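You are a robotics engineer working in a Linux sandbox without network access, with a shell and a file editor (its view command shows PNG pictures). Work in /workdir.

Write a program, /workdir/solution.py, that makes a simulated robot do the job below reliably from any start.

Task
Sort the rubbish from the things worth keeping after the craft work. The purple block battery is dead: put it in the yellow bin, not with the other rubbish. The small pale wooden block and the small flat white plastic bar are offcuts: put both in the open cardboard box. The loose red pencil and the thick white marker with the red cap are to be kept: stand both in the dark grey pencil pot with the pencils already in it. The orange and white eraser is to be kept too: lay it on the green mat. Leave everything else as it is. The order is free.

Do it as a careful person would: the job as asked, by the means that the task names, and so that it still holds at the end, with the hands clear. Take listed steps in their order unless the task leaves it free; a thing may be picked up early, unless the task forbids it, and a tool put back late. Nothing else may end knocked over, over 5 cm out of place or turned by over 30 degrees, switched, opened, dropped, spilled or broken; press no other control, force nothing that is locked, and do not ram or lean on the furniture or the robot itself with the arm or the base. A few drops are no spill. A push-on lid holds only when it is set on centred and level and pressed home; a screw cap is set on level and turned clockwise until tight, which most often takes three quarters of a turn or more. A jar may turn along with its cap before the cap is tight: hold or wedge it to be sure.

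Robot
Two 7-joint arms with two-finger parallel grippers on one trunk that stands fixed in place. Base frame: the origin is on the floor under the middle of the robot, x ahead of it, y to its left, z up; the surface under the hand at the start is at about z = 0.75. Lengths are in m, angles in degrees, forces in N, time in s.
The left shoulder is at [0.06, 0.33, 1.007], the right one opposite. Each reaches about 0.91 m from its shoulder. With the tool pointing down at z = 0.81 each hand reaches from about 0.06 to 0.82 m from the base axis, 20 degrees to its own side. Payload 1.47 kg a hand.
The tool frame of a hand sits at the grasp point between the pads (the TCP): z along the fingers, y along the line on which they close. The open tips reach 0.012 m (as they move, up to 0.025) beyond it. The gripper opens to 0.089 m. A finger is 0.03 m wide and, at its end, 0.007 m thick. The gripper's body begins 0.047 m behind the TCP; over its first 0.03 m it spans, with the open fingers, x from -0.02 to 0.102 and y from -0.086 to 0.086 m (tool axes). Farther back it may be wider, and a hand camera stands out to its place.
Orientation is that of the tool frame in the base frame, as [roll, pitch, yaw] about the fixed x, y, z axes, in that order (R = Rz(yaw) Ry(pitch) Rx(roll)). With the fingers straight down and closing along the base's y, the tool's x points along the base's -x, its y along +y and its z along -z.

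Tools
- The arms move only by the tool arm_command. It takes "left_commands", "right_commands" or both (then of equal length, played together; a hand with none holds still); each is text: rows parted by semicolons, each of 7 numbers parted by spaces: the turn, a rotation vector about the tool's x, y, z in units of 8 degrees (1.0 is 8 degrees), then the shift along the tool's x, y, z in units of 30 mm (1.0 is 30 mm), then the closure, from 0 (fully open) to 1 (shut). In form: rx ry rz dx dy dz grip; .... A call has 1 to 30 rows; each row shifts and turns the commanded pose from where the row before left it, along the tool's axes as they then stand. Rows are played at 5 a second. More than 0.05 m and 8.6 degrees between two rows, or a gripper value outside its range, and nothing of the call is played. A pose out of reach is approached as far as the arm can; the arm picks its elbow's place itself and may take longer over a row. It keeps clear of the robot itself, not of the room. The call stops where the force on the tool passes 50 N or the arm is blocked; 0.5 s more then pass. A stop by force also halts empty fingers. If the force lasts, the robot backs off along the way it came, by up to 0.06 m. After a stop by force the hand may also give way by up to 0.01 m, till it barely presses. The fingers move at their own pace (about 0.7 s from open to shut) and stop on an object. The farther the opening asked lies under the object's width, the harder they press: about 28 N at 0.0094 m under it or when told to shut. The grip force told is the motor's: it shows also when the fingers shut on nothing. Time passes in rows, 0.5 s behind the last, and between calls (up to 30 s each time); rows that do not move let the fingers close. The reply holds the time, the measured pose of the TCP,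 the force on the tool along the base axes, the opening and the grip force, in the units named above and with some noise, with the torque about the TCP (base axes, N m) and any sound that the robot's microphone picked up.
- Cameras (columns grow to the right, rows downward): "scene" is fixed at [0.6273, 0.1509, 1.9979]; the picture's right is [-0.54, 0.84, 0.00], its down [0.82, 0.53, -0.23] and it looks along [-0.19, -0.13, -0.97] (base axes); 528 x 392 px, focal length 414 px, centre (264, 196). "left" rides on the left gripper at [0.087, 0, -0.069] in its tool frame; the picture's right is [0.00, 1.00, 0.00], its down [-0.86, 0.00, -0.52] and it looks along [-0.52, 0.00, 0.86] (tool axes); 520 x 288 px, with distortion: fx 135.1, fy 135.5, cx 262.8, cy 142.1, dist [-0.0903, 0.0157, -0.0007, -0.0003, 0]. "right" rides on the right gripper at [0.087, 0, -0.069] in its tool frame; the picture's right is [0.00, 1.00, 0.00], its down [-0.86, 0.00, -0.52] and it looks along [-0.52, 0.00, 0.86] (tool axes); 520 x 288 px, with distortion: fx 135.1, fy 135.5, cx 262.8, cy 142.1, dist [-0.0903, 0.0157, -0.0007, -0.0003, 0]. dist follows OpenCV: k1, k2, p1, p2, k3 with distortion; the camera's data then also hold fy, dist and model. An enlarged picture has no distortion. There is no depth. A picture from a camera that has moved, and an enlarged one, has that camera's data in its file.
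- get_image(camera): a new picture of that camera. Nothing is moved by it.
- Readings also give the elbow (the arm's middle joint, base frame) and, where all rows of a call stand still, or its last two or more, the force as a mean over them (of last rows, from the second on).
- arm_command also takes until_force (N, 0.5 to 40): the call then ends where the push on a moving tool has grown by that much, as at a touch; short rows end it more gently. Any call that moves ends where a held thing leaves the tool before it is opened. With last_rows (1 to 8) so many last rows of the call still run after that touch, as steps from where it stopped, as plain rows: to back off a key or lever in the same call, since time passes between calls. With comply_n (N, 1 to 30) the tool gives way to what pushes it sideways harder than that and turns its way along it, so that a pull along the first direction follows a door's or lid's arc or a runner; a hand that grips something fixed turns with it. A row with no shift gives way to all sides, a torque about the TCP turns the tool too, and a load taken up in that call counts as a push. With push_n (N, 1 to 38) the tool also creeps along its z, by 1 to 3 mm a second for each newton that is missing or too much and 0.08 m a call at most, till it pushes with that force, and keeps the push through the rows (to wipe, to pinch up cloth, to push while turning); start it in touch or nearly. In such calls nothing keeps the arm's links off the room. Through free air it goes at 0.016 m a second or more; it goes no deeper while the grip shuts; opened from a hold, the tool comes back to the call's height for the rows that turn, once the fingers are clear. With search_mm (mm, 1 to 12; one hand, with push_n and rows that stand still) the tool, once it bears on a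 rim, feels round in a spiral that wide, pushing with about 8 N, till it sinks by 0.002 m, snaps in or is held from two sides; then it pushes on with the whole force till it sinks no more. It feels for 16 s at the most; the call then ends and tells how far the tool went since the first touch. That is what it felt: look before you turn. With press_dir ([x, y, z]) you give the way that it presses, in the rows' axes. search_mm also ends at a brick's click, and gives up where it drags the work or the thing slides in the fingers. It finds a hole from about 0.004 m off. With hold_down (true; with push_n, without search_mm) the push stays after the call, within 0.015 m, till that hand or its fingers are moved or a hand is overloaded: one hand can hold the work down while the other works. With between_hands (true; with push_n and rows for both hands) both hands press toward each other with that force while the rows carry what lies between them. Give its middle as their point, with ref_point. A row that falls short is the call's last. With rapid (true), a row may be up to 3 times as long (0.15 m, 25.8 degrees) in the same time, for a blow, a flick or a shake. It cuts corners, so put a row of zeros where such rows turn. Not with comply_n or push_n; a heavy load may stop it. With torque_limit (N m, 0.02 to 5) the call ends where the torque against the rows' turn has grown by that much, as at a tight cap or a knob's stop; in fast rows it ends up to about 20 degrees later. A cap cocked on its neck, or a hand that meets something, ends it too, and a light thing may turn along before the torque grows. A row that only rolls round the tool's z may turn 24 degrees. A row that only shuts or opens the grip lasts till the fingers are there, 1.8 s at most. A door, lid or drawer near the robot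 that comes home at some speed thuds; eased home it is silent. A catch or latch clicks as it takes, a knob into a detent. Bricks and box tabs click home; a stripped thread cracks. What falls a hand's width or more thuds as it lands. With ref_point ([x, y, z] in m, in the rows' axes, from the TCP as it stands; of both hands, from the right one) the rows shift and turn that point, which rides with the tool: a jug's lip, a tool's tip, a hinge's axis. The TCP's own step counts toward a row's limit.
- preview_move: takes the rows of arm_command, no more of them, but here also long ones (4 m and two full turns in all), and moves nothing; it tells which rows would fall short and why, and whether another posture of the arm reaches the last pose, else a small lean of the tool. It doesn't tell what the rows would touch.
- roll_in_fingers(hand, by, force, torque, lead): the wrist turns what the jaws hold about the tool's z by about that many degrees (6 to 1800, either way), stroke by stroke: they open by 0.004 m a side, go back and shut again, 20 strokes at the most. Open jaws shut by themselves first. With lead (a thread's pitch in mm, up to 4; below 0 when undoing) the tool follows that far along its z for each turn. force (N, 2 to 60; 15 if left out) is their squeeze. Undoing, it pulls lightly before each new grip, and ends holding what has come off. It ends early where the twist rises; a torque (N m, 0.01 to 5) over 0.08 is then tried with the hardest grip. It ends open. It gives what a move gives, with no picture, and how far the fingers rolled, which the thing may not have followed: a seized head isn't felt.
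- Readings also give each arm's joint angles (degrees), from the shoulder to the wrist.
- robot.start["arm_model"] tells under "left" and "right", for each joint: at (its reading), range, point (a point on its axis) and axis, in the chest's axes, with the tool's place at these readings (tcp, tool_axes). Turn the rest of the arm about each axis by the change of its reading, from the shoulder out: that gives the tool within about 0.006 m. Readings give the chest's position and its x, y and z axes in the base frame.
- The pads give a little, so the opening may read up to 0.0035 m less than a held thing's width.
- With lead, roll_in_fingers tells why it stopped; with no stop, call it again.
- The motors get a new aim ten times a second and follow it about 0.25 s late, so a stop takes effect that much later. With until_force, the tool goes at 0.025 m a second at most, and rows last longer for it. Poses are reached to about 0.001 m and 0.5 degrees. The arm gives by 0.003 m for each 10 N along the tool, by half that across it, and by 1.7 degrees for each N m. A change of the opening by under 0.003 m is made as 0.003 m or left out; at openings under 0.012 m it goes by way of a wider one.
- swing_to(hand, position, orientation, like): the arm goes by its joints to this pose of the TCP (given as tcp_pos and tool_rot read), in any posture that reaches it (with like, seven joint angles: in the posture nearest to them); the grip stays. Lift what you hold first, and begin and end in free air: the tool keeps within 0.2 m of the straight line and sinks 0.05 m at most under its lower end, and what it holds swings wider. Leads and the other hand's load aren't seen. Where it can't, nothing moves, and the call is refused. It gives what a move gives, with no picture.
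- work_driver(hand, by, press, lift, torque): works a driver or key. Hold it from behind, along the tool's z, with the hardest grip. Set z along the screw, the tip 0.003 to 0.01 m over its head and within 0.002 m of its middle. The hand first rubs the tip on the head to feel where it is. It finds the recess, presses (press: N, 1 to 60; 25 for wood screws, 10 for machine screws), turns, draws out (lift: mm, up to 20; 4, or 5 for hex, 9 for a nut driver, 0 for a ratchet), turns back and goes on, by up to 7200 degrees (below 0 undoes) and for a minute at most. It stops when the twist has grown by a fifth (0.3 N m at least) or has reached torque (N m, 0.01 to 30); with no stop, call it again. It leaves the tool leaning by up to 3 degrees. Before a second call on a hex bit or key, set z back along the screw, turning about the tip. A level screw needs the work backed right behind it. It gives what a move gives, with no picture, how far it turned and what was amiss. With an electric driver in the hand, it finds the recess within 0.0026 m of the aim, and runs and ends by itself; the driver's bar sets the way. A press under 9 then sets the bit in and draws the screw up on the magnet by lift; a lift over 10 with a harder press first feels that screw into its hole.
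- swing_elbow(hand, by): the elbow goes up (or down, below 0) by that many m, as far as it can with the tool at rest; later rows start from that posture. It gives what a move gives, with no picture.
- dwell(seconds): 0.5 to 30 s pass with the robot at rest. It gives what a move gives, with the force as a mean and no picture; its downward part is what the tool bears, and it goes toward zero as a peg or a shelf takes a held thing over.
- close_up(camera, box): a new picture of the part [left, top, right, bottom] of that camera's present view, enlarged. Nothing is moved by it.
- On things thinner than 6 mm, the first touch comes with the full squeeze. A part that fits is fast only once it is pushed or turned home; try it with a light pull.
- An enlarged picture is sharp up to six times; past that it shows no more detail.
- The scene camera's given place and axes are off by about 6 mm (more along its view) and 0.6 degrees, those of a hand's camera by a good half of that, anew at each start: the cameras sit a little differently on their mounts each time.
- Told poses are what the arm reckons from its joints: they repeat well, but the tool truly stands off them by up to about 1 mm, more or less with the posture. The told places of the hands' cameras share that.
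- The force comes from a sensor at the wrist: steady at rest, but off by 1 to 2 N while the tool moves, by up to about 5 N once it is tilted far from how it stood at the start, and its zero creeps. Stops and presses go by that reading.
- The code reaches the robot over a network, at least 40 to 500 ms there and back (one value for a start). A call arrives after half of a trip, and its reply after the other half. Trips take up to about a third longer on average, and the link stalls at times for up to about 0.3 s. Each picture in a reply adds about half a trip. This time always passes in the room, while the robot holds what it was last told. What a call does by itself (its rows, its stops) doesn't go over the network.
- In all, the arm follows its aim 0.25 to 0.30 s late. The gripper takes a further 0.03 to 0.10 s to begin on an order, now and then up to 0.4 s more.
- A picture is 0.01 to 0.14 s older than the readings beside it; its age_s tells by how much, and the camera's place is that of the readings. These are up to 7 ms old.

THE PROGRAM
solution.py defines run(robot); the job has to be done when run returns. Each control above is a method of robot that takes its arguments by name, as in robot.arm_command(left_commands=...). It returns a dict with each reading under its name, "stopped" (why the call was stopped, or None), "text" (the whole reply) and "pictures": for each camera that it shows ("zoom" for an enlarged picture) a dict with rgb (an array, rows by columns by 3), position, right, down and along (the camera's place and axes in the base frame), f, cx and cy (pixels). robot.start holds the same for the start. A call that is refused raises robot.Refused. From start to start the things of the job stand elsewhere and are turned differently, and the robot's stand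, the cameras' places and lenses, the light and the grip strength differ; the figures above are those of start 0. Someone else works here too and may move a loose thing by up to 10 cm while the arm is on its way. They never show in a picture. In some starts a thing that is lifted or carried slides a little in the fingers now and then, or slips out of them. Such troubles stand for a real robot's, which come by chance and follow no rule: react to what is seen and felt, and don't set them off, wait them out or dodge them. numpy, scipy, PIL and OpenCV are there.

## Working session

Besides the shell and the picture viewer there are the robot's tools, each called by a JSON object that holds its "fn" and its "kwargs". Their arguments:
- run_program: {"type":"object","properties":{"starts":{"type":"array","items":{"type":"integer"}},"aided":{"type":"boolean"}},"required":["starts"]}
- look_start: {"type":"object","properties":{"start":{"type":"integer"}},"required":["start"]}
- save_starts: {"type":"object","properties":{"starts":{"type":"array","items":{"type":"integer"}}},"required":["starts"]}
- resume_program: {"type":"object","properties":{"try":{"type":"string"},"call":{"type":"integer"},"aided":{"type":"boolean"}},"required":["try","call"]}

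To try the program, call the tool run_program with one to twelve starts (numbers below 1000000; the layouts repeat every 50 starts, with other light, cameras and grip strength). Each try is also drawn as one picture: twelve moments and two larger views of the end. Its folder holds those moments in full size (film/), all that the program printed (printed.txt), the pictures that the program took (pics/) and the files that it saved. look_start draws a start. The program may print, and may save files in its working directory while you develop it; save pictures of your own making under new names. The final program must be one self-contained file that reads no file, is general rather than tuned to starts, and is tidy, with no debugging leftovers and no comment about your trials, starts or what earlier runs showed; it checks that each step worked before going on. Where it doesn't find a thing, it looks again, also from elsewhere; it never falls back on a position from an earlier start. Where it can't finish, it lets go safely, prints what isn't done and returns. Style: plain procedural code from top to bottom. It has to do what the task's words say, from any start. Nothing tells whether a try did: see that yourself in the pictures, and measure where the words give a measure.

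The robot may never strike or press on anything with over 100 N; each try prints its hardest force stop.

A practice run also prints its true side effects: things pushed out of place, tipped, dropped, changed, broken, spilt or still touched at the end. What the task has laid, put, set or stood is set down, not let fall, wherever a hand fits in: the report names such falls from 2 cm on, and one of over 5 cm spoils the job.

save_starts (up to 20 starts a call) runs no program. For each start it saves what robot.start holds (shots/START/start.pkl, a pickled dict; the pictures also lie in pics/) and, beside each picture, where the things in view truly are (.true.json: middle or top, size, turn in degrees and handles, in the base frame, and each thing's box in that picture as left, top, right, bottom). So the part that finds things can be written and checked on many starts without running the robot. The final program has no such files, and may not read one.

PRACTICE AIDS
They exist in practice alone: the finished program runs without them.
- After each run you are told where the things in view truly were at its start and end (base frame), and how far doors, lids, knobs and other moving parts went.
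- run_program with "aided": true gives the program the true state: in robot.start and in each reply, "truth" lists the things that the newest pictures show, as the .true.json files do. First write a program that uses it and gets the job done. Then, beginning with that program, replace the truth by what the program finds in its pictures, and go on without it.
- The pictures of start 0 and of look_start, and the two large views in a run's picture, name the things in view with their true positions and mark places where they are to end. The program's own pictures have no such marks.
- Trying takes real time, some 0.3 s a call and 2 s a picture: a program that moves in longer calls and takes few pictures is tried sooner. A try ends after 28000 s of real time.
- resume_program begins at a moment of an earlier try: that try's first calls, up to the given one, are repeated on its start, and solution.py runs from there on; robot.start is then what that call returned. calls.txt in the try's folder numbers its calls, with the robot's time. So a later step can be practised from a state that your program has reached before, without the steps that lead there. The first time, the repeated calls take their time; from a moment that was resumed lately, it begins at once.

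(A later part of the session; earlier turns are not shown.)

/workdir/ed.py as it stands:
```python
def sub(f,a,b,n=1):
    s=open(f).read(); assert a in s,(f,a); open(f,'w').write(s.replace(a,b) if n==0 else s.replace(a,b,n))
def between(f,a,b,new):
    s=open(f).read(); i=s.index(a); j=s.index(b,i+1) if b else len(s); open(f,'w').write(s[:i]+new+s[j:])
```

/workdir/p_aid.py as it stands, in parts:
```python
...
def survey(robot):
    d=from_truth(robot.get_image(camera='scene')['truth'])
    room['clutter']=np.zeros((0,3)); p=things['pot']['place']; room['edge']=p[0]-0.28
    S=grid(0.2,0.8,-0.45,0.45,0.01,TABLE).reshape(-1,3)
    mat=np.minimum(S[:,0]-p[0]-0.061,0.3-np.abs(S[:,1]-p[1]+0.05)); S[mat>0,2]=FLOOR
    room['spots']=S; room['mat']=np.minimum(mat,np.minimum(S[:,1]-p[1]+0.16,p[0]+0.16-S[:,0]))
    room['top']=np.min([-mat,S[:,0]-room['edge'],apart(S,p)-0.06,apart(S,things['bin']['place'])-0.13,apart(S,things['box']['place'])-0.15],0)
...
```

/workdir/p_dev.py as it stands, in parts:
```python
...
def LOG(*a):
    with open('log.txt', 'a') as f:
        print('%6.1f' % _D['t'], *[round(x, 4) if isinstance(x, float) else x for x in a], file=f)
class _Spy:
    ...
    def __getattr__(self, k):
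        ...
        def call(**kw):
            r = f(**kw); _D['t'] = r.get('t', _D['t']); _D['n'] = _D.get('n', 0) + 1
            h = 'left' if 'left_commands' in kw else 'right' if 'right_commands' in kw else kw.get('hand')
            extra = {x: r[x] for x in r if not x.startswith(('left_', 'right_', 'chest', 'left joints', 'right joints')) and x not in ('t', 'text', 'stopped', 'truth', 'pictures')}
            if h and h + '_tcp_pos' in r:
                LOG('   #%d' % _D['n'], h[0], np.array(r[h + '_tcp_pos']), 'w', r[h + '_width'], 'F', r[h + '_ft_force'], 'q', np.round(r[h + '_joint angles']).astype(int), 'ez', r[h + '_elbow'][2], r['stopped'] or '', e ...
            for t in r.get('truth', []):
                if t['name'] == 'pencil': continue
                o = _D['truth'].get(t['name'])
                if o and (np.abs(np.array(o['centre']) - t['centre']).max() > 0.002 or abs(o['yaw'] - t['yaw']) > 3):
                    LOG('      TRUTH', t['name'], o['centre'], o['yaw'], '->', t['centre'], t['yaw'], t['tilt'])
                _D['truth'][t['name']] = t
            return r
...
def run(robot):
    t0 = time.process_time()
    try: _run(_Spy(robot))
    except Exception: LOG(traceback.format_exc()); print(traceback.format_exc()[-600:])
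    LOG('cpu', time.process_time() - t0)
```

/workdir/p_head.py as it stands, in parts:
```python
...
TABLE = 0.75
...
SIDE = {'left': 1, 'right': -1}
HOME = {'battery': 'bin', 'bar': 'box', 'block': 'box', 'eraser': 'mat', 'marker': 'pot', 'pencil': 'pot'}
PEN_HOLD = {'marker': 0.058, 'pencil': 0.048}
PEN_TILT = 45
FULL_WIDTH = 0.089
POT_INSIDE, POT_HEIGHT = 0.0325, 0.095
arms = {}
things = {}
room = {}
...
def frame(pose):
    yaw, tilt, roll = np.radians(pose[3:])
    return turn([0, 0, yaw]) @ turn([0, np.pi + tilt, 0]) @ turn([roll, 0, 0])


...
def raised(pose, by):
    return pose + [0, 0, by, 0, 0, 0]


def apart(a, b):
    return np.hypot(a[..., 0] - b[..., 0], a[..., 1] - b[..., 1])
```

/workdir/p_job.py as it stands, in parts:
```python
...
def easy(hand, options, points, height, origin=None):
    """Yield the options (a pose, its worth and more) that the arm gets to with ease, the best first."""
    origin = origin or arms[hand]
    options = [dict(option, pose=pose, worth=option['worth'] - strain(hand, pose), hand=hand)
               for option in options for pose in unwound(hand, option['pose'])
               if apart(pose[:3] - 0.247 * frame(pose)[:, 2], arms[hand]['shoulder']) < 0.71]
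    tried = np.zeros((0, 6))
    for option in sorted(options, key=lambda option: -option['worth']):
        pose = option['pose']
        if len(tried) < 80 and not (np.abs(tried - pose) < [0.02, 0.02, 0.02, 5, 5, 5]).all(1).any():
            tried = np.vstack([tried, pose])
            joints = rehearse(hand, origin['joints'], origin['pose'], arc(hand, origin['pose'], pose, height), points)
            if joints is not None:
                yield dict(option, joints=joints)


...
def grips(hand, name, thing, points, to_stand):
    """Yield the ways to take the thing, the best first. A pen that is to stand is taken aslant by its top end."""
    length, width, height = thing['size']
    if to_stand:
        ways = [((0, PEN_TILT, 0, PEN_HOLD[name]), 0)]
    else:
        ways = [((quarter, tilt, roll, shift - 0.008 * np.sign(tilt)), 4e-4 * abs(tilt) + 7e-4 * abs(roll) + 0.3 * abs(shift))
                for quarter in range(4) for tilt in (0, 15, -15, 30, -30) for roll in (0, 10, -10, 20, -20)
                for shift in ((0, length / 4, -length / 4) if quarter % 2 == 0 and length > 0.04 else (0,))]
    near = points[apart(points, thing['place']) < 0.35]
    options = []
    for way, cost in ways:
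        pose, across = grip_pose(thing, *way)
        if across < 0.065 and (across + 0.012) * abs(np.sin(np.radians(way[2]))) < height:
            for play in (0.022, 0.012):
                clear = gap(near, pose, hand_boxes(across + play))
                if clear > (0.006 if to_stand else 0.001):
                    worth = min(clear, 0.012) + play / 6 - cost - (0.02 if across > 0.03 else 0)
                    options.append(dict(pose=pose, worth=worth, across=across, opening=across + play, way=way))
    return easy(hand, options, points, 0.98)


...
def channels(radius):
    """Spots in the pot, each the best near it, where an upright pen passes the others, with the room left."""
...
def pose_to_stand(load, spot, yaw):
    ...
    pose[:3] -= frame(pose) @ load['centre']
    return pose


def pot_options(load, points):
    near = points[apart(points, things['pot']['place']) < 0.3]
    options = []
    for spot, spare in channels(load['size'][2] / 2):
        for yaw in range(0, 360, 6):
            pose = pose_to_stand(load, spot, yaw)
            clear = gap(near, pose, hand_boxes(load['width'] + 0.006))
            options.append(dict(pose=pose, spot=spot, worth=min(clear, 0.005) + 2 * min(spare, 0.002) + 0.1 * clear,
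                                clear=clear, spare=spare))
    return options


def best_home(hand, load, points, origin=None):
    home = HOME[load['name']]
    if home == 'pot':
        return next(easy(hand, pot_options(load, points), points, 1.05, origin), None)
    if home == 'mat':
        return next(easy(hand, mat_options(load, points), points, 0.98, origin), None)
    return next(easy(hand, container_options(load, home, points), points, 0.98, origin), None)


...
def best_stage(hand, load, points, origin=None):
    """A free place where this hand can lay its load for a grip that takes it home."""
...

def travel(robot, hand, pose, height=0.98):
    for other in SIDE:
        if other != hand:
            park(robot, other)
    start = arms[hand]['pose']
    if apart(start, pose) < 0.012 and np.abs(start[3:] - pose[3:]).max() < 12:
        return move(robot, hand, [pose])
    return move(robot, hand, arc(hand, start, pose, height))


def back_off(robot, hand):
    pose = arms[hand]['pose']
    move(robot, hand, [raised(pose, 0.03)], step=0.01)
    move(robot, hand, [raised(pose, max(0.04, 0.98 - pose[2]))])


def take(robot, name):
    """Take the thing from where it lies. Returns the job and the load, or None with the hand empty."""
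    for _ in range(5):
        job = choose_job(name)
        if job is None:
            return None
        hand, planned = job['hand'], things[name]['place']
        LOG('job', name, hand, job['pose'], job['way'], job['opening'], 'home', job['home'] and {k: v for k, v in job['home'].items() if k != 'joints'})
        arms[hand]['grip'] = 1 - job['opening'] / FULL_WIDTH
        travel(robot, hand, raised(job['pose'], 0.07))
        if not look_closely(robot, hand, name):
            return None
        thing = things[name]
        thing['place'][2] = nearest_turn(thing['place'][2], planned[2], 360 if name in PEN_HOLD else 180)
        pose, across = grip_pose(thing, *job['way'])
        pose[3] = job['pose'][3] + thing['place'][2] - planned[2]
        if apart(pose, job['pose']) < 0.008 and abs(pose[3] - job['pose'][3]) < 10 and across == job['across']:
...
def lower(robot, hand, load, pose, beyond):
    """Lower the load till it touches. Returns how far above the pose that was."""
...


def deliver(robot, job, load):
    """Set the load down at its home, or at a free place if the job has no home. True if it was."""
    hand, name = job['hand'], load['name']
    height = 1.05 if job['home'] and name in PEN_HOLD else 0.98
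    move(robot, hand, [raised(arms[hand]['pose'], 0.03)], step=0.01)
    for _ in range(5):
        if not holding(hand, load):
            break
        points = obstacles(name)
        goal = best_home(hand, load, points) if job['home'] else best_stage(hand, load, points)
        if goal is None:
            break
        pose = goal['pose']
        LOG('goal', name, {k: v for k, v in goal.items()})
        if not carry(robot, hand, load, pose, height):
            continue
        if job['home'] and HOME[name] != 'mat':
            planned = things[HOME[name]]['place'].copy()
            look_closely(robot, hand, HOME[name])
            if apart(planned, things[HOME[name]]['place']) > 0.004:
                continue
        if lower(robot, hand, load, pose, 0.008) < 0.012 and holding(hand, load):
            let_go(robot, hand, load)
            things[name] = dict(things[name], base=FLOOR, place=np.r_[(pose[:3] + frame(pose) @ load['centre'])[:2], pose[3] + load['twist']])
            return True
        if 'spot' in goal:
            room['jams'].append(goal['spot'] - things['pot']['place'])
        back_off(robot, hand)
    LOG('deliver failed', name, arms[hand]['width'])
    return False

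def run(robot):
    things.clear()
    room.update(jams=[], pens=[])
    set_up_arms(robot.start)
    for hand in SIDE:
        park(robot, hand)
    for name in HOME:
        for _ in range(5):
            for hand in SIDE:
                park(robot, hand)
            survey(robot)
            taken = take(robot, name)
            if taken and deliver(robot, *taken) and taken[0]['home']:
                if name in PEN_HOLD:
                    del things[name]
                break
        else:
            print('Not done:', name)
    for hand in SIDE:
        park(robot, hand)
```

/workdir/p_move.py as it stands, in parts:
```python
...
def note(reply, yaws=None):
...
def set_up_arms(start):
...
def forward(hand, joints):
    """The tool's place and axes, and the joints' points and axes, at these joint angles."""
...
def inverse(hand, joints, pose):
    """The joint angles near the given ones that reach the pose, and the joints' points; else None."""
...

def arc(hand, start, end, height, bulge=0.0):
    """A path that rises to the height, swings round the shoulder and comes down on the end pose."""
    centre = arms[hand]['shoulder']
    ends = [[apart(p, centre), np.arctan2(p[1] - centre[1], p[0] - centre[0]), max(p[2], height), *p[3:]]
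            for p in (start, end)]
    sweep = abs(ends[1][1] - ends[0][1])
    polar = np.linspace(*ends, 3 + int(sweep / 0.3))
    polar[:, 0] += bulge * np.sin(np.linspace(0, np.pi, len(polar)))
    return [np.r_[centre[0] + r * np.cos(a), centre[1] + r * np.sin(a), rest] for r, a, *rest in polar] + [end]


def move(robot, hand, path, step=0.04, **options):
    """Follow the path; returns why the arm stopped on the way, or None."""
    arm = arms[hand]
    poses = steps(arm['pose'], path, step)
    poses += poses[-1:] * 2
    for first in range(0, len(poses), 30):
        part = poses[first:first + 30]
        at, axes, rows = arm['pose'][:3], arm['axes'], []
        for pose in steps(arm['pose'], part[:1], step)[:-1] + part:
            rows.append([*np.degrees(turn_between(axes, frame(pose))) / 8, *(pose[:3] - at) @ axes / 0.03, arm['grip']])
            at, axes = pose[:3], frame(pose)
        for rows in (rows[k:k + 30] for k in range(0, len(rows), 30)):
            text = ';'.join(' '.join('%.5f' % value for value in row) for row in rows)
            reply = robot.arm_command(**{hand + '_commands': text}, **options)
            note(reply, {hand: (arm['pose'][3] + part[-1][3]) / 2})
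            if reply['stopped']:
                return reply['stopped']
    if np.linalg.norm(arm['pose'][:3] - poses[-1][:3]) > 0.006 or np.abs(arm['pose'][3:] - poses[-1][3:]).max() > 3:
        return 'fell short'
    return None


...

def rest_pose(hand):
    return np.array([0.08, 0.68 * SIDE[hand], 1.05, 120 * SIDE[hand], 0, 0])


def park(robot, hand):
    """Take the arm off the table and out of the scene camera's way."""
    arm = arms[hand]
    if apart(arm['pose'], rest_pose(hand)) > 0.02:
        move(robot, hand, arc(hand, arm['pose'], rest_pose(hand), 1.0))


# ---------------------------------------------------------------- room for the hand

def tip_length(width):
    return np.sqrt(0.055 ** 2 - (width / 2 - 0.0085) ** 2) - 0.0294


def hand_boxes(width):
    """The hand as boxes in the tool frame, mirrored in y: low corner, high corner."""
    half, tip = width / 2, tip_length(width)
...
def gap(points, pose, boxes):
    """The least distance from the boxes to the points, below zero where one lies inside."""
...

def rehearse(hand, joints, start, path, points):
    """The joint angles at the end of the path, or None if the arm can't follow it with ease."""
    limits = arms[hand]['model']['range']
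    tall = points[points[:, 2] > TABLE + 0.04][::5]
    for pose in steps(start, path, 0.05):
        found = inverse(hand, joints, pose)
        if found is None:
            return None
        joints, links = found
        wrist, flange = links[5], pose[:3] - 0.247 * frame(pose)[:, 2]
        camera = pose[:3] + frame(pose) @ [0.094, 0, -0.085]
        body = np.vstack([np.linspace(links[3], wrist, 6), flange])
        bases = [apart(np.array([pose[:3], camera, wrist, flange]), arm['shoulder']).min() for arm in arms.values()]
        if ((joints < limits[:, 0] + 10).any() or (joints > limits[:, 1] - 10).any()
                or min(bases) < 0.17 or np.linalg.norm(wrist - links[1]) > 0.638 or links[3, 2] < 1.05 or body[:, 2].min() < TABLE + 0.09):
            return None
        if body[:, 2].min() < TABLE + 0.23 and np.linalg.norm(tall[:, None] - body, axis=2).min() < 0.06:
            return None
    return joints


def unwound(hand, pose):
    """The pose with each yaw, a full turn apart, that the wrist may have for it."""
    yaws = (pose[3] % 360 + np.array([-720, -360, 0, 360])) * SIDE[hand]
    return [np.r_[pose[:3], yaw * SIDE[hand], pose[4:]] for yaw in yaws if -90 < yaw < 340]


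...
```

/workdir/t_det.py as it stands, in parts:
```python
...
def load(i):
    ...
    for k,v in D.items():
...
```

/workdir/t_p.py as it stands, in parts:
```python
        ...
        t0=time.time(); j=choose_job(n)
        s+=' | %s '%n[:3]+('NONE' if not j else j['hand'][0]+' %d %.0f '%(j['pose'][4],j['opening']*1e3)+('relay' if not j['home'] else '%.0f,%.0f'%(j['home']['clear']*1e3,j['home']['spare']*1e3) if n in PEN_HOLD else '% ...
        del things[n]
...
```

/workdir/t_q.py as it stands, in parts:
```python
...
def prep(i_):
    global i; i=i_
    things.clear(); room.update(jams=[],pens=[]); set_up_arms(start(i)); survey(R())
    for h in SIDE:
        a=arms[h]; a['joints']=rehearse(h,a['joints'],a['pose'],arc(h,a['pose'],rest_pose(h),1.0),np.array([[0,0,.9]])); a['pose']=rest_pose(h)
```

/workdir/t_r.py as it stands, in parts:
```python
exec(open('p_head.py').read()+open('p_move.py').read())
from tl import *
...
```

```bash
cd /workdir && python3 - <<'E'
from ed import *
between('p_move.py','def rest_pose','# -----','''def rest_pose(hand):
    return np.array([0.08, 0.76 * SIDE[hand], 1.05, 267 * SIDE[hand], 0, 0])


def park(robot, hand):
    """Take the arm off the table, out of the scene camera's way, and straighten its posture."""
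    arm, pose = arms[hand], rest_pose(hand)
    if apart(arm['pose'], pose) > 0.02:
        move(robot, hand, arc(hand, arm['pose'], pose, 1.02))
    if abs(arm['joints'][2]) > 8:
        angles = Rotation.from_matrix(frame(pose)).as_euler('xyz', degrees=True)
        try:
            note(robot.swing_to(hand=hand, position=pose[:3].tolist(), orientation=angles.tolist(), like=REST_JOINTS),
                 {hand: pose[3]})
        except robot.Refused:
            note(robot.swing_elbow(hand=hand, by=0.2))


''')
sub('p_head.py','PEN_TILT = 45\n','PEN_TILTS = (55, 45)\nREST_JOINTS = [-87, 0, 0, 120, 0, 60, 0]\n')
sub('p_job.py',"ways = [((0, PEN_TILT, 0, PEN_HOLD[name]), 0)]","ways = [((0, tilt, 0, PEN_HOLD[name]), 0.01 * k) for k, tilt in enumerate(PEN_TILTS)]")
between('p_job.py','def pot_options','def easy_x' if 0 else 'def best_home','''def pot_options(load, points):
    near = points[apart(points, things['pot']['place']) < 0.3]
    options = []
    for spot, spare in channels(load['size'][2] / 2):
        for yaw in range(0, 360, 6):
            choices = []
            for drop in (0, 0.007, 0.014):
                pose = raised(pose_to_stand(load, spot, yaw), drop)
                clear = gap(near, pose, hand_boxes(load['width'] + 0.006))
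                worth = min(clear, 0.005) + 0.1 * clear + 2 * min(spare, 0.002) - 0.15 * drop
                choices.append(dict(pose=pose, spot=spot, drop=drop, worth=worth, clear=clear, spare=spare))
            options.append(max(choices, key=lambda option: option['worth']))
    return [option for option in options if option['clear'] > -0.006]


''')
sub('p_job.py',"lower(robot, hand, load, pose, 0.008)","lower(robot, hand, load, pose, 0 if goal.get('drop') else 0.008)")
for f in ('t_p.py','t_q.py'):
    sub(f,"a['joints']=rehearse(h,a['joints'],a['pose'],arc(h,a['pose'],rest_pose(h),1.0),np.array([[0,0,.9]]))","a['joints']=inverse(h,np.array(REST_JOINTS,float),rest_pose(h))[0]")
sub('t_p.py',"'%.0f,%.0f'%(j['home']['clear']*1e3,j['home']['spare']*1e3)","'%.0f,%.0f,%.0f'%(j['home']['clear']*1e3,j['home']['spare']*1e3,j['home']['drop']*1e3)")
sub('t_p.py',"+' %.0fs'%(time.time()-t0)","+(' j%d'%j['joints'][2]+('/%d'%j['home']['joints'][2] if j['home'] else '') if j else '')")
sub('p_job.py',"        for play in (0.022, 0.012):","        for play in (0.022, 0.012):") 
E
cat p_head.py p_aid.py p_move.py p_job.py p_dev.py > solution.py; python3 t_p.py 0 1 2 3 4 5 6 7 8 9 10 11 2>&1 | grep -v Warn
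```

```text
 0 | bat r 0 30 18 j48/31 | bar l 0 38 16 j37/38 | blo l 0 40 16 j49/40 | era l 0 44 -19 j48/31 | mar r 55 42 5,-2,14 j120/139 | pen l 0 30 relay j69
 1 | bat r 0 48 18 j98/15 | bar l 0 38 16 j37/29 | blo l 0 40 16 j49/12 | era l 0 44 -15 j122/42 | mar r 0 42 relay j43 | pen l 0 30 relay j52
 2 | bat r 0 48 18 j53/36 | bar l 0 38 16 j37/42 | blo l 0 40 16 j41/29 | era l 0 44 -19 j54/121 | mar r 0 42 relay j42 | pen l 0 30 relay j109
 3 | bat r 0 40 18 j52/42 | bar l 0 38 16 j39/52 | blo l 0 30 16 j46/82 | era r 0 44 -22 j50/46 | mar r 55 42 5,-2,14 j23/31 | pen l 55 30 7,4,7 j113/31
 4 | bat r 0 48 18 j50/47 | bar l 0 38 15 j38/66 | blo l 15 30 13 j45/87 | era l 0 44 -24 j50/26 | mar r 55 42 5,-2,0 j24/42 | pen l 0 30 relay j106
 5 | bat r 0 40 18 j92/23 | bar l 0 38 16 j37/52 | blo l 0 40 16 j48/34 | era r 0 44 -23 j61/44 | mar r 0 42 relay j42 | pen l 0 30 relay j79
 6 | bat r 0 48 18 j61/53 | bar l 0 38 16 j37/48 | blo l 0 40 16 j44/43 | era l 0 44 -19 j91/48 | mar r 0 42 relay j110 | pen l 0 30 relay j84
 7 | bat r 0 40 18 j44/56 | bar l 0 38 16 j38/64 | blo l 0 40 15 j45/65 | era l 0 44 -24 j47/16 | mar l 55 42 5,-2,0 j137/36 | pen r 0 30 relay j106
 8 | bat r 0 48 18 j51/44 | bar l 0 38 16 j37/54 | blo l 0 40 15 j44/45 | era l 0 44 -19 j111/41 | mar r 55 42 5,-2,0 j29/41 | pen r 0 30 relay j54
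 9 | bat r 0 40 18 j60/41 | bar l 0 38 16 j37/20 | blo l 0 40 16 j43/30 | era l 0 44 -24 j39/38 | mar l 55 42 5,-2,0 j116/45 | pen l 0 30 relay j53
10 | bat r 0 48 18 j46/23 | bar l 0 38 16 j37/21 | blo l 0 40 16 j126/67 | era r 0 44 -23 j45/50 | mar r 0 42 relay j44 | pen l 0 30 relay j57
11 | bat r 0 40 18 j58/35 | bar l 0 38 16 j36/42 | blo l 0 40 16 j76/33 | era l 0 34 -15 j48/43 | mar l 55 42 5,-2,0 j116/46 | pen r 55 30 5,2,14 j34/24
```

```bash
cd /workdir && python3 - <<'E'
from ed import *
between('p_move.py','def rest_pose','# -----','')
sub('p_head.py','REST_JOINTS = [-87, 0, 0, 120, 0, 60, 0]\n','')
between('p_move.py','def arc(','def move(','''def arc(hand, start, end, height, bulge=0.0, stride=0.2):
    """A path that rises to the height, swings round the shoulder and comes down on the end pose."""
    centre = arms[hand]['shoulder']
    ends = [[apart(p, centre), np.arctan2(p[1] - centre[1], p[0] - centre[0]), max(p[2], height), *p[3:]]
            for p in (start, end)]
    polar = np.linspace(*ends, 2 + int(abs(ends[1][1] - ends[0][1]) / stride))
    polar[:, 0] += bulge * np.sin(np.linspace(0, np.pi, len(polar)))
    return [np.r_[centre[0] + r * np.cos(a), centre[1] + r * np.sin(a), rest] for r, a, *rest in polar] + [end]


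''')
sub('p_move.py','def rehearse(hand, joints, start, path, points):','def rehearse(hand, joints, start, path, points=np.zeros((0, 3))):')
sub('p_move.py',"if body[:, 2].min() < TABLE + 0.23 and np","if body[:, 2].min() < TABLE + 0.23 and len(tall) and np")
sub('p_move.py','def unwound(','''def posture(hand, pose):
    """Joint angles with the elbow up that reach the pose, or None."""
    out = pose[:3] - 0.247 * frame(pose)[:, 2] - arms[hand]['shoulder']
    bearing, side = np.degrees(np.arctan2(out[1], out[0])), SIDE[hand]
    wrist = np.clip(side * (pose[3] - bearing) - 180, -150, 150)
    joints = np.array([-side * bearing, 10, 0, 110, 0, 60, wrist])
    start = np.r_[forward(hand, joints)[0], bearing + side * (wrist + 180), 0, 0]
    return rehearse(hand, joints, start, [pose])


def unwound(''')
s=open('p_move.py').read()
s+='''def travel(robot, hand, pose):
    """Bring the empty hand to the pose, over all that stands on the table and with the elbow up."""
    arm = arms[hand]
    if apart(arm['pose'], pose) < 0.012 and np.abs(arm['pose'][3:] - pose[3:]).max() < 12:
        return move(robot, hand, [pose])
    path = arc(hand, arm['pose'], pose, HIGH, stride=1.2)
    if arm['pose'][2] < HIGH - 0.02:
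        move(robot, hand, path[:1])
    for stop in path[1:-1]:
        joints = posture(hand, stop)
        angles = Rotation.from_matrix(frame(stop)).as_euler('xyz', degrees=True).tolist()
        if joints is None and stop is not path[-2]:
            continue
        try:
            like = (arm['joints'] if joints is None else joints).tolist()
            note(robot.swing_to(hand=hand, position=stop[:3].tolist(), orientation=angles, like=like), {hand: stop[3]})
        except robot.Refused as e:
            LOG('REFUSED', e)
            move(robot, hand, arc(hand, arm['pose'], stop, HIGH))
    return move(robot, hand, [pose])


def park(robot, hands=tuple(SIDE)):
    """Take the arms off the table and out of the scene camera's way."""
    for hand in hands:
        pose = np.array([0.08, 0.74 * SIDE[hand], 1.05, 267 * SIDE[hand], 0, 0])
        if apart(arms[hand]['pose'], pose) > 0.02:
            travel(robot, hand, pose)


'''
open('p_move.py','w').write(s)
sub('p_head.py','SIDE =','HIGH = TABLE + 0.25\nSIDE =')
between('p_job.py','def travel(','def back_off','')
sub('p_job.py','''    origin = origin or arms[hand]
''','')
sub('p_job.py','''            joints = rehearse(hand, origin['joints'], origin['pose'], arc(hand, origin['pose'], pose, height), points)
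''','''            if origin:
                joints = rehearse(hand, origin['joints'], origin['pose'], arc(hand, origin['pose'], pose, height), points)
            else:
                above = raised(pose, max(0, height - pose[2]))
                joints = posture(hand, above)
                joints = None if joints is None else rehearse(hand, joints, above, [pose], points)
''')
sub('p_job.py','return easy(hand, options, points, 0.98)','return easy(hand, options, points, HIGH)')
sub('p_job.py','points, origin=None):','points, origin):',0)
sub('p_job.py',"best_home(hand, load, points) if job['home'] else best_stage(hand, load, points)","(best_home if job['home'] else best_stage)(hand, load, points, arms[hand])")
sub('p_job.py',"        arms[hand]['grip'] = 1 -","        park(robot, [other for other in SIDE if other != hand])\n        arms[hand]['grip'] = 1 -")
between('p_job.py','def run(robot)',None,'''def run(robot):
    things.clear()
    room.update(jams=[], pens=[])
    set_up_arms(robot.start)
    for name in HOME:
        for _ in range(5):
            park(robot)
            survey(robot)
            if name not in things:
                continue
            taken = take(robot, name)
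            if taken and deliver(robot, *taken) and taken[0]['home']:
                if name in PEN_HOLD:
                    del things[name]
                break
        else:
            print('Not done:', name)
    park(robot)
''')
between('t_p.py',"    for h in SIDE:","    s='%2d'",'')
between('t_q.py',"    for h in SIDE:\n        a=arms",None,'')
E
cat p_head.py p_aid.py p_move.py p_job.py p_dev.py > solution.py; python3 t_p.py 0 1 2 3 4 5 6 7 8 9 10 11 2>&1 | grep -v Warn
```

```text
 0 | bat r 0 48 17 j0/-42 | bar l 0 38 16 j0/-17 | blo l 0 40 16 j0/-43 | era l 0 44 -19 j0/-19 | mar l 55 42 5,-2,0 j-4/2 | pen l 0 30 relay j0
 1 | bat r 0 48 18 j0/-52 | bar l 0 38 16 j0/-27 | blo l 0 40 16 j0/-81 | era l 0 44 -15 j0/-17 | mar r 0 42 relay j0 | pen l 0 30 relay j0
 2 | bat r 0 48 18 j0/-26 | bar l 0 38 16 j0/-12 | blo l 0 40 16 j0/-40 | era l 0 44 -19 j0/-24 | mar r 0 42 relay j0 | pen l 0 30 relay j0
 3 | bat r 0 40 18 j0/-33 | bar l 0 38 16 j0/-8 | blo l 0 30 16 j2/-3 | era r 0 44 -22 j0/0 | mar r 55 42 5,-2,14 j7/15 | pen l 55 30 7,4,7 j-3/-59
 4 | bat r 0 48 18 j0/-25 | bar l 0 38 15 j0/-5 | blo l 15 30 13 j4/-18 | era l 0 44 -24 j0/-26 | mar r 55 42 5,-2,0 j9/29 | pen l 0 30 relay j-1
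 5 | bat r 0 40 18 j0/-31 | bar l 0 38 16 j0/-5 | blo l 0 40 16 j0/-38 | era l 0 44 -19 j0/-6 | mar r 0 42 relay j0 | pen l 0 30 relay j0
 6 | bat r 0 48 18 j0/-23 | bar l 0 38 16 j0/-9 | blo l 0 40 16 j0/-30 | era l 0 44 -19 j0/-18 | mar r 0 42 relay j0 | pen l 0 30 relay j0
 7 | bat r 0 40 18 j0/-9 | bar l 0 38 16 j0/-2 | blo l 0 40 15 j0/-16 | era l 0 44 -24 j0/-27 | mar l 55 42 5,-2,0 j9/-44 | pen r 0 30 relay j0
 8 | bat r 0 48 18 j0/-36 | bar l 0 38 16 j0/-4 | blo l 0 40 15 j0/-25 | era l 0 44 -19 j0/-16 | mar r 0 42 relay j0 | pen r 0 30 relay j0
 9 | bat r 0 40 18 j0/-21 | bar l 0 38 16 j0/-23 | blo l 0 40 16 j0/-28 | era l 0 44 -24 j0/-4 | mar l 55 42 5,-2,0 j-11/-29 | pen l 0 30 relay j0
10 | bat r 0 48 18 j0/-47 | bar l 0 38 16 j0/-23 | blo l 0 40 16 j0/-36 | era r 0 44 -23 j0/7 | mar r 0 42 relay j0 | pen l 0 30 relay j0
11 | bat r 0 40 18 j0/-25 | bar l 0 38 16 j0/-10 | blo l -15 40 13 j0/-46 | era l 0 34 -15 j0/-16 | mar l 55 42 5,-2,0 j-4/-45 | pen r 55 30 5,2,14 j6/-1
```

{"fn": "run_program", "kwargs": {"starts": [0,1,2,3], "aided": true}}

```text
start 0: the program ran to its end; ended at 29 s after 13 calls; force stops 0; side effects: none; picture: runs/009_start0/film.png
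truly, at the start (base frame, m): block battery middle [0.459, 0.0, 0.774], turned 153.0 degrees; used battery bin middle [0.366, -0.356, 0.812], turned -122.0 degrees; beech block middle [0.3, -0.09, 0.754], turned 48.0 degrees; open cardboard box middle [0.412, 0.487, 0.82], turned -88.0 degrees; acrylic bar middle [0.65, 0.25, 0.755], turned -90.0 degrees; eraser middle [0.392, -0.019, 0.756], turned -90.0 degrees; craft mat middle [0.816, 0.05, 0.751], turned -90.0 degrees; blunt pencil middle [0.38, 0.158, 0.753], turned 147.0 degrees; pencil pot middle [0.53, 0.1, 0.797], turned -90.0 degrees; marker pen middle [0.517, -0.114, 0.759], turned 123.0 degrees; pencil middle [0.518, 0.117, 0.831], turned 153.0 degrees; pencil middle [0.517, 0.097, 0.82], turned -132.0 degrees; pencil middle [0.526, 0.082, 0.828], turned -76.0 degrees; pencil middle [0.535, 0.115, 0.825], turned 107.0 degrees; pencil middle [0.545, 0.088, 0.83], turned -13.0 degrees; pencil middle [0.55, 0.102, 0.83], turned 38.0 degrees
truly, at the end (base frame, m): block battery middle [0.459, 0.0, 0.774], turned 153.0 degrees; used battery bin middle [0.366, -0.356, 0.812], turned -122.0 degrees; beech block middle [0.3, -0.09, 0.754], turned 48.0 degrees; open cardboard box middle [0.412, 0.487, 0.82], turned -88.0 degrees; acrylic bar middle [0.65, 0.25, 0.755], turned -90.0 degrees; eraser middle [0.392, -0.019, 0.756], turned -90.0 degrees; craft mat middle [0.816, 0.05, 0.751], turned -90.0 degrees; blunt pencil middle [0.38, 0.158, 0.753], turned 147.0 degrees; pencil pot middle [0.53, 0.1, 0.797], turned -90.0 degrees; marker pen middle [0.517, -0.114, 0.759], turned 123.0 degrees; soldering iron middle [0.564, -0.457, 0.784], turned -90.0 degrees; soldering iron stand middle [0.565, -0.44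, 0.773], turned -90.0 degrees; solder reel middle [0.721, -0.559, 0.762], turned -70.0 degrees; brass wool tin middle [0.57, -0.275, 0.766], turned -90.0 degrees; glue gun cord middle [0.75, -0.545, 0.757]; soldering iron cord middle [0.724, -0.669, 0.76]
^
  File "solution.py", line 333, in park
    travel(robot, hand, pose)
    ~~~~~~^^^^^^^^^^^^^^^^^^^
  File "solution.py", line 321, in travel
    note(robot.swing_to(hand=hand, position=stop[:3].tolist(), orientation=angles, like=like), {hand: stop[3]})
         ~~~~~~~~~~~~~~^^^^^^^^^^^^^^^^^^^^^^^^^^^^^^^^^^^^^^^^^^^^^^^^^^^^^^^^^^^^^^^^^^^^^^
  File "solution.py", line 708, in call
    if o and (np.abs(np.array(o['centre']) - t['centre']).max() > 0.002 or abs(o['yaw'] - t['yaw']) > 3):
                                                                               ~^^^^^^^
KeyError: 'yaw'

start 1: the program ran to its end; ended at 20 s after 8 calls; force stops 0; side effects: none; picture: runs/009_start1/film.png
truly, at the start (base frame, m): block battery middle [0.236, 0.021, 0.774], turned -33.0 degrees; used battery bin middle [0.332, -0.42, 0.812], turned -147.0 degrees; beech block middle [0.254, -0.161, 0.754], turned -166.0 degrees; open cardboard box middle [0.318, 0.535, 0.82], turned -109.0 degrees; acrylic bar middle [0.6, 0.25, 0.755], turned -90.0 degrees; eraser middle [0.379, 0.041, 0.756], turned -29.0 degrees; craft mat middle [0.766, 0.05, 0.751], turned -90.0 degrees; blunt pencil middle [0.33, 0.255, 0.753], turned 132.0 degrees; pencil pot middle [0.48, 0.1, 0.797], turned -90.0 degrees; marker pen middle [0.499, -0.106, 0.759], turned 65.0 degrees; pencil middle [0.476, 0.082, 0.828], turned -76.0 degrees; pencil middle [0.495, 0.088, 0.83], turned -13.0 degrees; pencil middle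 [0.468, 0.117, 0.831], turned 153.0 degrees; pencil middle [0.5, 0.102, 0.83], turned 38.0 degrees; pencil middle [0.467, 0.097, 0.82], turned -132.0 degrees; pencil middle [0.485, 0.115, 0.825], turned 107.0 degrees
truly, at the end (base frame, m): block battery middle [0.236, 0.021, 0.774], turned -33.0 degrees; used battery bin middle [0.332, -0.42, 0.812], turned -147.0 degrees; beech block middle [0.254, -0.161, 0.754], turned -166.0 degrees; open cardboard box middle [0.318, 0.535, 0.82], turned -109.0 degrees; acrylic bar middle [0.6, 0.25, 0.755], turned -90.0 degrees; eraser middle [0.379, 0.041, 0.756], turned -29.0 degrees; craft mat middle [0.766, 0.05, 0.751], turned -90.0 degrees; blunt pencil middle [0.33, 0.255, 0.753], turned 132.0 degrees; pencil pot middle [0.48, 0.1, 0.797], turned -90.0 degrees; marker pen middle [0.499, -0.106, 0.759], turned 65.0 degrees; soldering iron middle [0.514, -0.457, 0.784], turned -90.0 degrees; soldering iron stand middle [0.515, -0.44, 0.773], turned -90.0 degrees; solder reel middle [0.671, -0.559, 0.762], turned -70.0 degrees; pliers middle [0.507, -0.851, 0.758], turned -90.0 degrees; soldering iron cord middle [0.674, -0.669, 0.76]; glue gun cord middle [0.7, -0.545, 0.757]
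truly, parts that move: glue gun trigger slides from 0 (shut) to 10 (open) mm: -0 at the start, -0 to -0 on the way, -0 at the end
    travel(robot, hand, raised(job['pose'], 0.07))
    ~~~~~~^^^^^^^^^^^^^^^^^^^^^^^^^^^^^^^^^^^^^^^^
  File "solution.py", line 321, in travel
    note(robot.swing_to(hand=hand, position=stop[:3].tolist(), orientation=angles, like=like), {hand: stop[3]})
         ~~~~~~~~~~~~~~^^^^^^^^^^^^^^^^^^^^^^^^^^^^^^^^^^^^^^^^^^^^^^^^^^^^^^^^^^^^^^^^^^^^^^
  File "solution.py", line 708, in call
    if o and (np.abs(np.array(o['centre']) - t['centre']).max() > 0.002 or abs(o['yaw'] - t['yaw']) > 3):
                                                                               ~^^^^^^^
KeyError: 'yaw'

start 2: the program ran to its end; ended at 31 s after 13 calls; force stops 0; side effects: none; picture: runs/009_start2/film.png
truly, at the start (base frame, m): block battery middle [0.458, -0.097, 0.774], turned 95.0 degrees; used battery bin middle [0.328, -0.382, 0.812], turned -175.0 degrees; beech block middle [0.403, -0.192, 0.754], turned -133.0 degrees; open cardboard box middle [0.385, 0.469, 0.82], turned -174.0 degrees; acrylic bar middle [0.65, 0.25, 0.755], turned -90.0 degrees; eraser middle [0.289, -0.05, 0.756], turned -113.0 degrees; craft mat middle [0.816, 0.05, 0.751], turned -90.0 degrees; blunt pencil middle [0.336, 0.097, 0.753], turned 133.0 degrees; pencil pot middle [0.53, 0.1, 0.797], turned -90.0 degrees; marker pen middle [0.51, -0.16, 0.759], turned 22.0 degrees; pencil middle [0.518, 0.117, 0.831], turned 153.0 degrees; pencil middle [0.526, 0.082, 0.828], turned -76.0 degrees; pencil middle [0.535, 0.115, 0.825], turned 107.0 degrees; pencil middle [0.545, 0.088, 0.83], turned -13.0 degrees; pencil middle [0.55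, 0.102, 0.83], turned 38.0 degrees
truly, at the end (base frame, m): block battery middle [0.458, -0.097, 0.774], turned 95.0 degrees; used battery bin middle [0.328, -0.382, 0.812], turned -175.0 degrees; beech block middle [0.403, -0.192, 0.754], turned -133.0 degrees; open cardboard box middle [0.385, 0.469, 0.82], turned -174.0 degrees; acrylic bar middle [0.65, 0.25, 0.755], turned -90.0 degrees; eraser middle [0.289, -0.05, 0.756], turned -113.0 degrees; craft mat middle [0.816, 0.05, 0.751], turned -90.0 degrees; blunt pencil middle [0.336, 0.097, 0.753], turned 133.0 degrees; pencil pot middle [0.53, 0.1, 0.797], turned -90.0 degrees; marker pen middle [0.51, -0.16, 0.759], turned 22.0 degrees; soldering iron middle [0.564, -0.457, 0.784], turned -90.0 degrees; soldering iron stand middle [0.565, -0.44, 0.773], turned -90.0 degrees; solder reel middle [0.721, -0.559, 0.762], turned -70.0 degrees; brass wool tin middle [0.57, -0.275, 0.766], turned -90.0 degrees; glue gun cord middle [0.75, -0.545, 0.757]; soldering iron cord middle [0.724, -0.669, 0.76]
^
  File "solution.py", line 333, in park
    travel(robot, hand, pose)
    ~~~~~~^^^^^^^^^^^^^^^^^^^
  File "solution.py", line 321, in travel
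    note(robot.swing_to(hand=hand, position=stop[:3].tolist(), orientation=angles, like=like), {hand: stop[3]})
         ~~~~~~~~~~~~~~^^^^^^^^^^^^^^^^^^^^^^^^^^^^^^^^^^^^^^^^^^^^^^^^^^^^^^^^^^^^^^^^^^^^^^
  File "solution.py", line 708, in call
    if o and (np.abs(np.array(o['centre']) - t['centre']).max() > 0.002 or abs(o['yaw'] - t['yaw']) > 3):
                                                                               ~^^^^^^^
KeyError: 'yaw'

start 3: the program ran to its end; ended at 28 s after 13 calls; force stops 0; side effects: none; picture: runs/009_start3/film.png
truly, at the start (base frame, m): block battery middle [0.385, 0.035, 0.774], turned 95.0 degrees; used battery bin middle [0.387, -0.424, 0.812], turned -159.0 degrees; beech block middle [0.485, 0.152, 0.754], turned 13.0 degrees; open cardboard box middle [0.396, 0.387, 0.82], turned 175.0 degrees; acrylic bar middle [0.65, 0.2, 0.755], turned -90.0 degrees; eraser middle [0.438, -0.169, 0.756], turned 56.0 degrees; craft mat middle [0.816, 0.0, 0.751], turned -90.0 degrees; blunt pencil middle [0.364, -0.025, 0.753], turned -174.0 degrees; pencil pot middle [0.53, 0.05, 0.797], turned -90.0 degrees; marker pen middle [0.549, -0.185, 0.759], turned -65.0 degrees; pencil middle [0.518, 0.067, 0.831], turned 153.0 degrees; pencil middle [0.535, 0.065, 0.825], turned 107.0 degrees; pencil middle [0.517, 0.047, 0.82], turned -132.0 degrees; pencil middle [0.526, 0.032, 0.828], turned -76.0 degrees; pencil middle [0.55, 0.052, 0.83], turned 38.0 degrees; pencil middle [0.545, 0.038, 0.83], turned -13.0 degrees
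truly, at the end (base frame, m): block battery middle [0.385, 0.035, 0.774], turned 95.0 degrees; used battery bin middle [0.387, -0.424, 0.812], turned -159.0 degrees; beech block middle [0.485, 0.152, 0.754], turned 13.0 degrees; open cardboard box middle [0.396, 0.387, 0.82], turned 175.0 degrees; acrylic bar middle [0.65, 0.2, 0.755], turned -90.0 degrees; eraser middle [0.438, -0.169, 0.756], turned 56.0 degrees; craft mat middle [0.816, 0.0, 0.751], turned -90.0 degrees; blunt pencil middle [0.364, -0.025, 0.753], turned -174.0 degrees; pencil pot middle [0.53, 0.05, 0.797], turned -90.0 degrees; marker pen middle [0.549, -0.185, 0.759], turned -65.0 degrees; soldering iron middle [0.564, -0.507, 0.784], turned -90.0 degrees; soldering iron stand middle [0.565, -0.49, 0.773], turned -90.0 degrees; brass wool tin middle [0.57, -0.325, 0.766], turned -90.0 degrees; glue gun trigger middle [0.754, -0.442, 0.765], slid to -0.0 (shut 0.0, open 0.01); solder reel middle [0.721, -0.609, 0.762], turned -70.0 degrees; hot glue gun middle [0.752, -0.425, 0.765], turned -129.0 degrees
truly, parts that move: glue gun trigger slides from 0 (shut) to 10 (open) mm: -0 at the start, -0 to -0 on the way, -0 at the end
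^
  File "solution.py", line 333, in park
    travel(robot, hand, pose)
    ~~~~~~^^^^^^^^^^^^^^^^^^^
  File "solution.py", line 321, in travel
    note(robot.swing_to(hand=hand, position=stop[:3].tolist(), orientation=angles, like=like), {hand: stop[3]})
         ~~~~~~~~~~~~~~^^^^^^^^^^^^^^^^^^^^^^^^^^^^^^^^^^^^^^^^^^^^^^^^^^^^^^^^^^^^^^^^^^^^^^
  File "solution.py", line 708, in call
    if o and (np.abs(np.array(o['centre']) - t['centre']).max() > 0.002 or abs(o['yaw'] - t['yaw']) > 3):
                                                                               ~^^^^^^^
KeyError: 'yaw'
```

```bash
cd /workdir && python3 - <<'E'
from ed import *
sub('p_dev.py',"if t['name'] == 'pencil': continue","if t['name'] == 'pencil' or 'yaw' not in t: continue")
sub('p_dev.py',"print(traceback.format_exc()[-600:])","print('CRASH', traceback.format_exc()[-150:])")
E
cat p_head.py p_aid.py p_move.py p_job.py p_dev.py > solution.py; cut -c1-200 runs/009_start0/log.txt | head -24
```

```text
   2.9    #1 l [0.3671 0.5147 1.0965] w 0.0888 F [-0.4, -0.1, 0.0] q [-30 -23  -1 118   0  85 -77] ez 1.2972  
   6.0    #2 l [0.0799 0.7398 1.0501] w 0.0888 F [0.0, -0.1, -0.2] q [-84 -13  -3 117   0  76   0] ez 1.3038  
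   7.2    #3 l [0.081  0.7403 1.0503] w 0.0888 F [0.1, 0.1, -0.1] q [-84 -13  -3 117   0  76   0] ez 1.3038  
   9.7    #4 r [ 0.4027 -0.5091  1.091 ] w 0.0888 F [-0.1, 0.1, 0.3] q [-27 -18  -1 115   0  83 -74] ez 1.3019  
  12.1    #5 r [ 0.0795 -0.74    1.0502] w 0.0888 F [-0.1, -0.2, 0.2] q [-85 -13  -2 117  -1  76   1] ez 1.304  
  13.3    #6 r [ 0.0804 -0.7395  1.0499] w 0.0888 F [-0.3, -0.3, -0.2] q [-85 -14  -2 118  -1  76   0] ez 1.3039  
  13.3 job battery right [   0.459     0.        0.8054 -117.        0.        0.    ] (1, 0, 0, np.float64(0.0)) 0.048 home {'pose': array([   0.3766,   -0.339 ,    0.8084, -122.    ,    0.    ,    0
  19.7    #8 r [ 0.4852 -0.5163  1.0246] w 0.0888 F [-0.1, 0.3, -0.2] q [-28  -3   4 111   0  72 -12] ez 1.3019  
  21.9    #9 r [0.4582 0.0016 0.9996] w 0.0888 F [0.3, 0.1, 0.4] q [ 39   8   1 102   0  70 -23] ez 1.29  
  23.8    #10 r [ 0.4594 -0.0013  0.8759] w 0.0483 F [-0.1, -0.1, 0.1] q [ 38  15   1 114  -1  51 -23] ez 1.2769  
  25.9    #12 r [ 0.4598 -0.0022  1.0001] w 0.0483 F [-0.3, 0.0, 0.4] q [ 38   8   2 102   0  70 -23] ez 1.2899  
  28.7    #13 r [ 0.4849 -0.5164  1.0251] w 0.0483 F [-0.2, 0.1, 0.2] q [-23  -3  -1 110   0  72 -12] ez 1.3021  
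  28.7 Traceback (most recent call last):
  File "solution.py", line 716, in run
    try: _run(_Spy(robot))
         ~~~~^^^^^^^^^^^^^
  File "solution.py", line 675, in run
    park(robot)
    ~~~~^^^^^^^
  File "solution.py", line 333, in park
    travel(robot, hand, pose)
    ~~~~~~^^^^^^^^^^^^^^^^^^^
  File "solution.py", line 321, in travel
    note(robot.swing_to(hand=hand, position=stop[:3].tolist(), orientation=angles, like=like), {hand: stop[3]})
```

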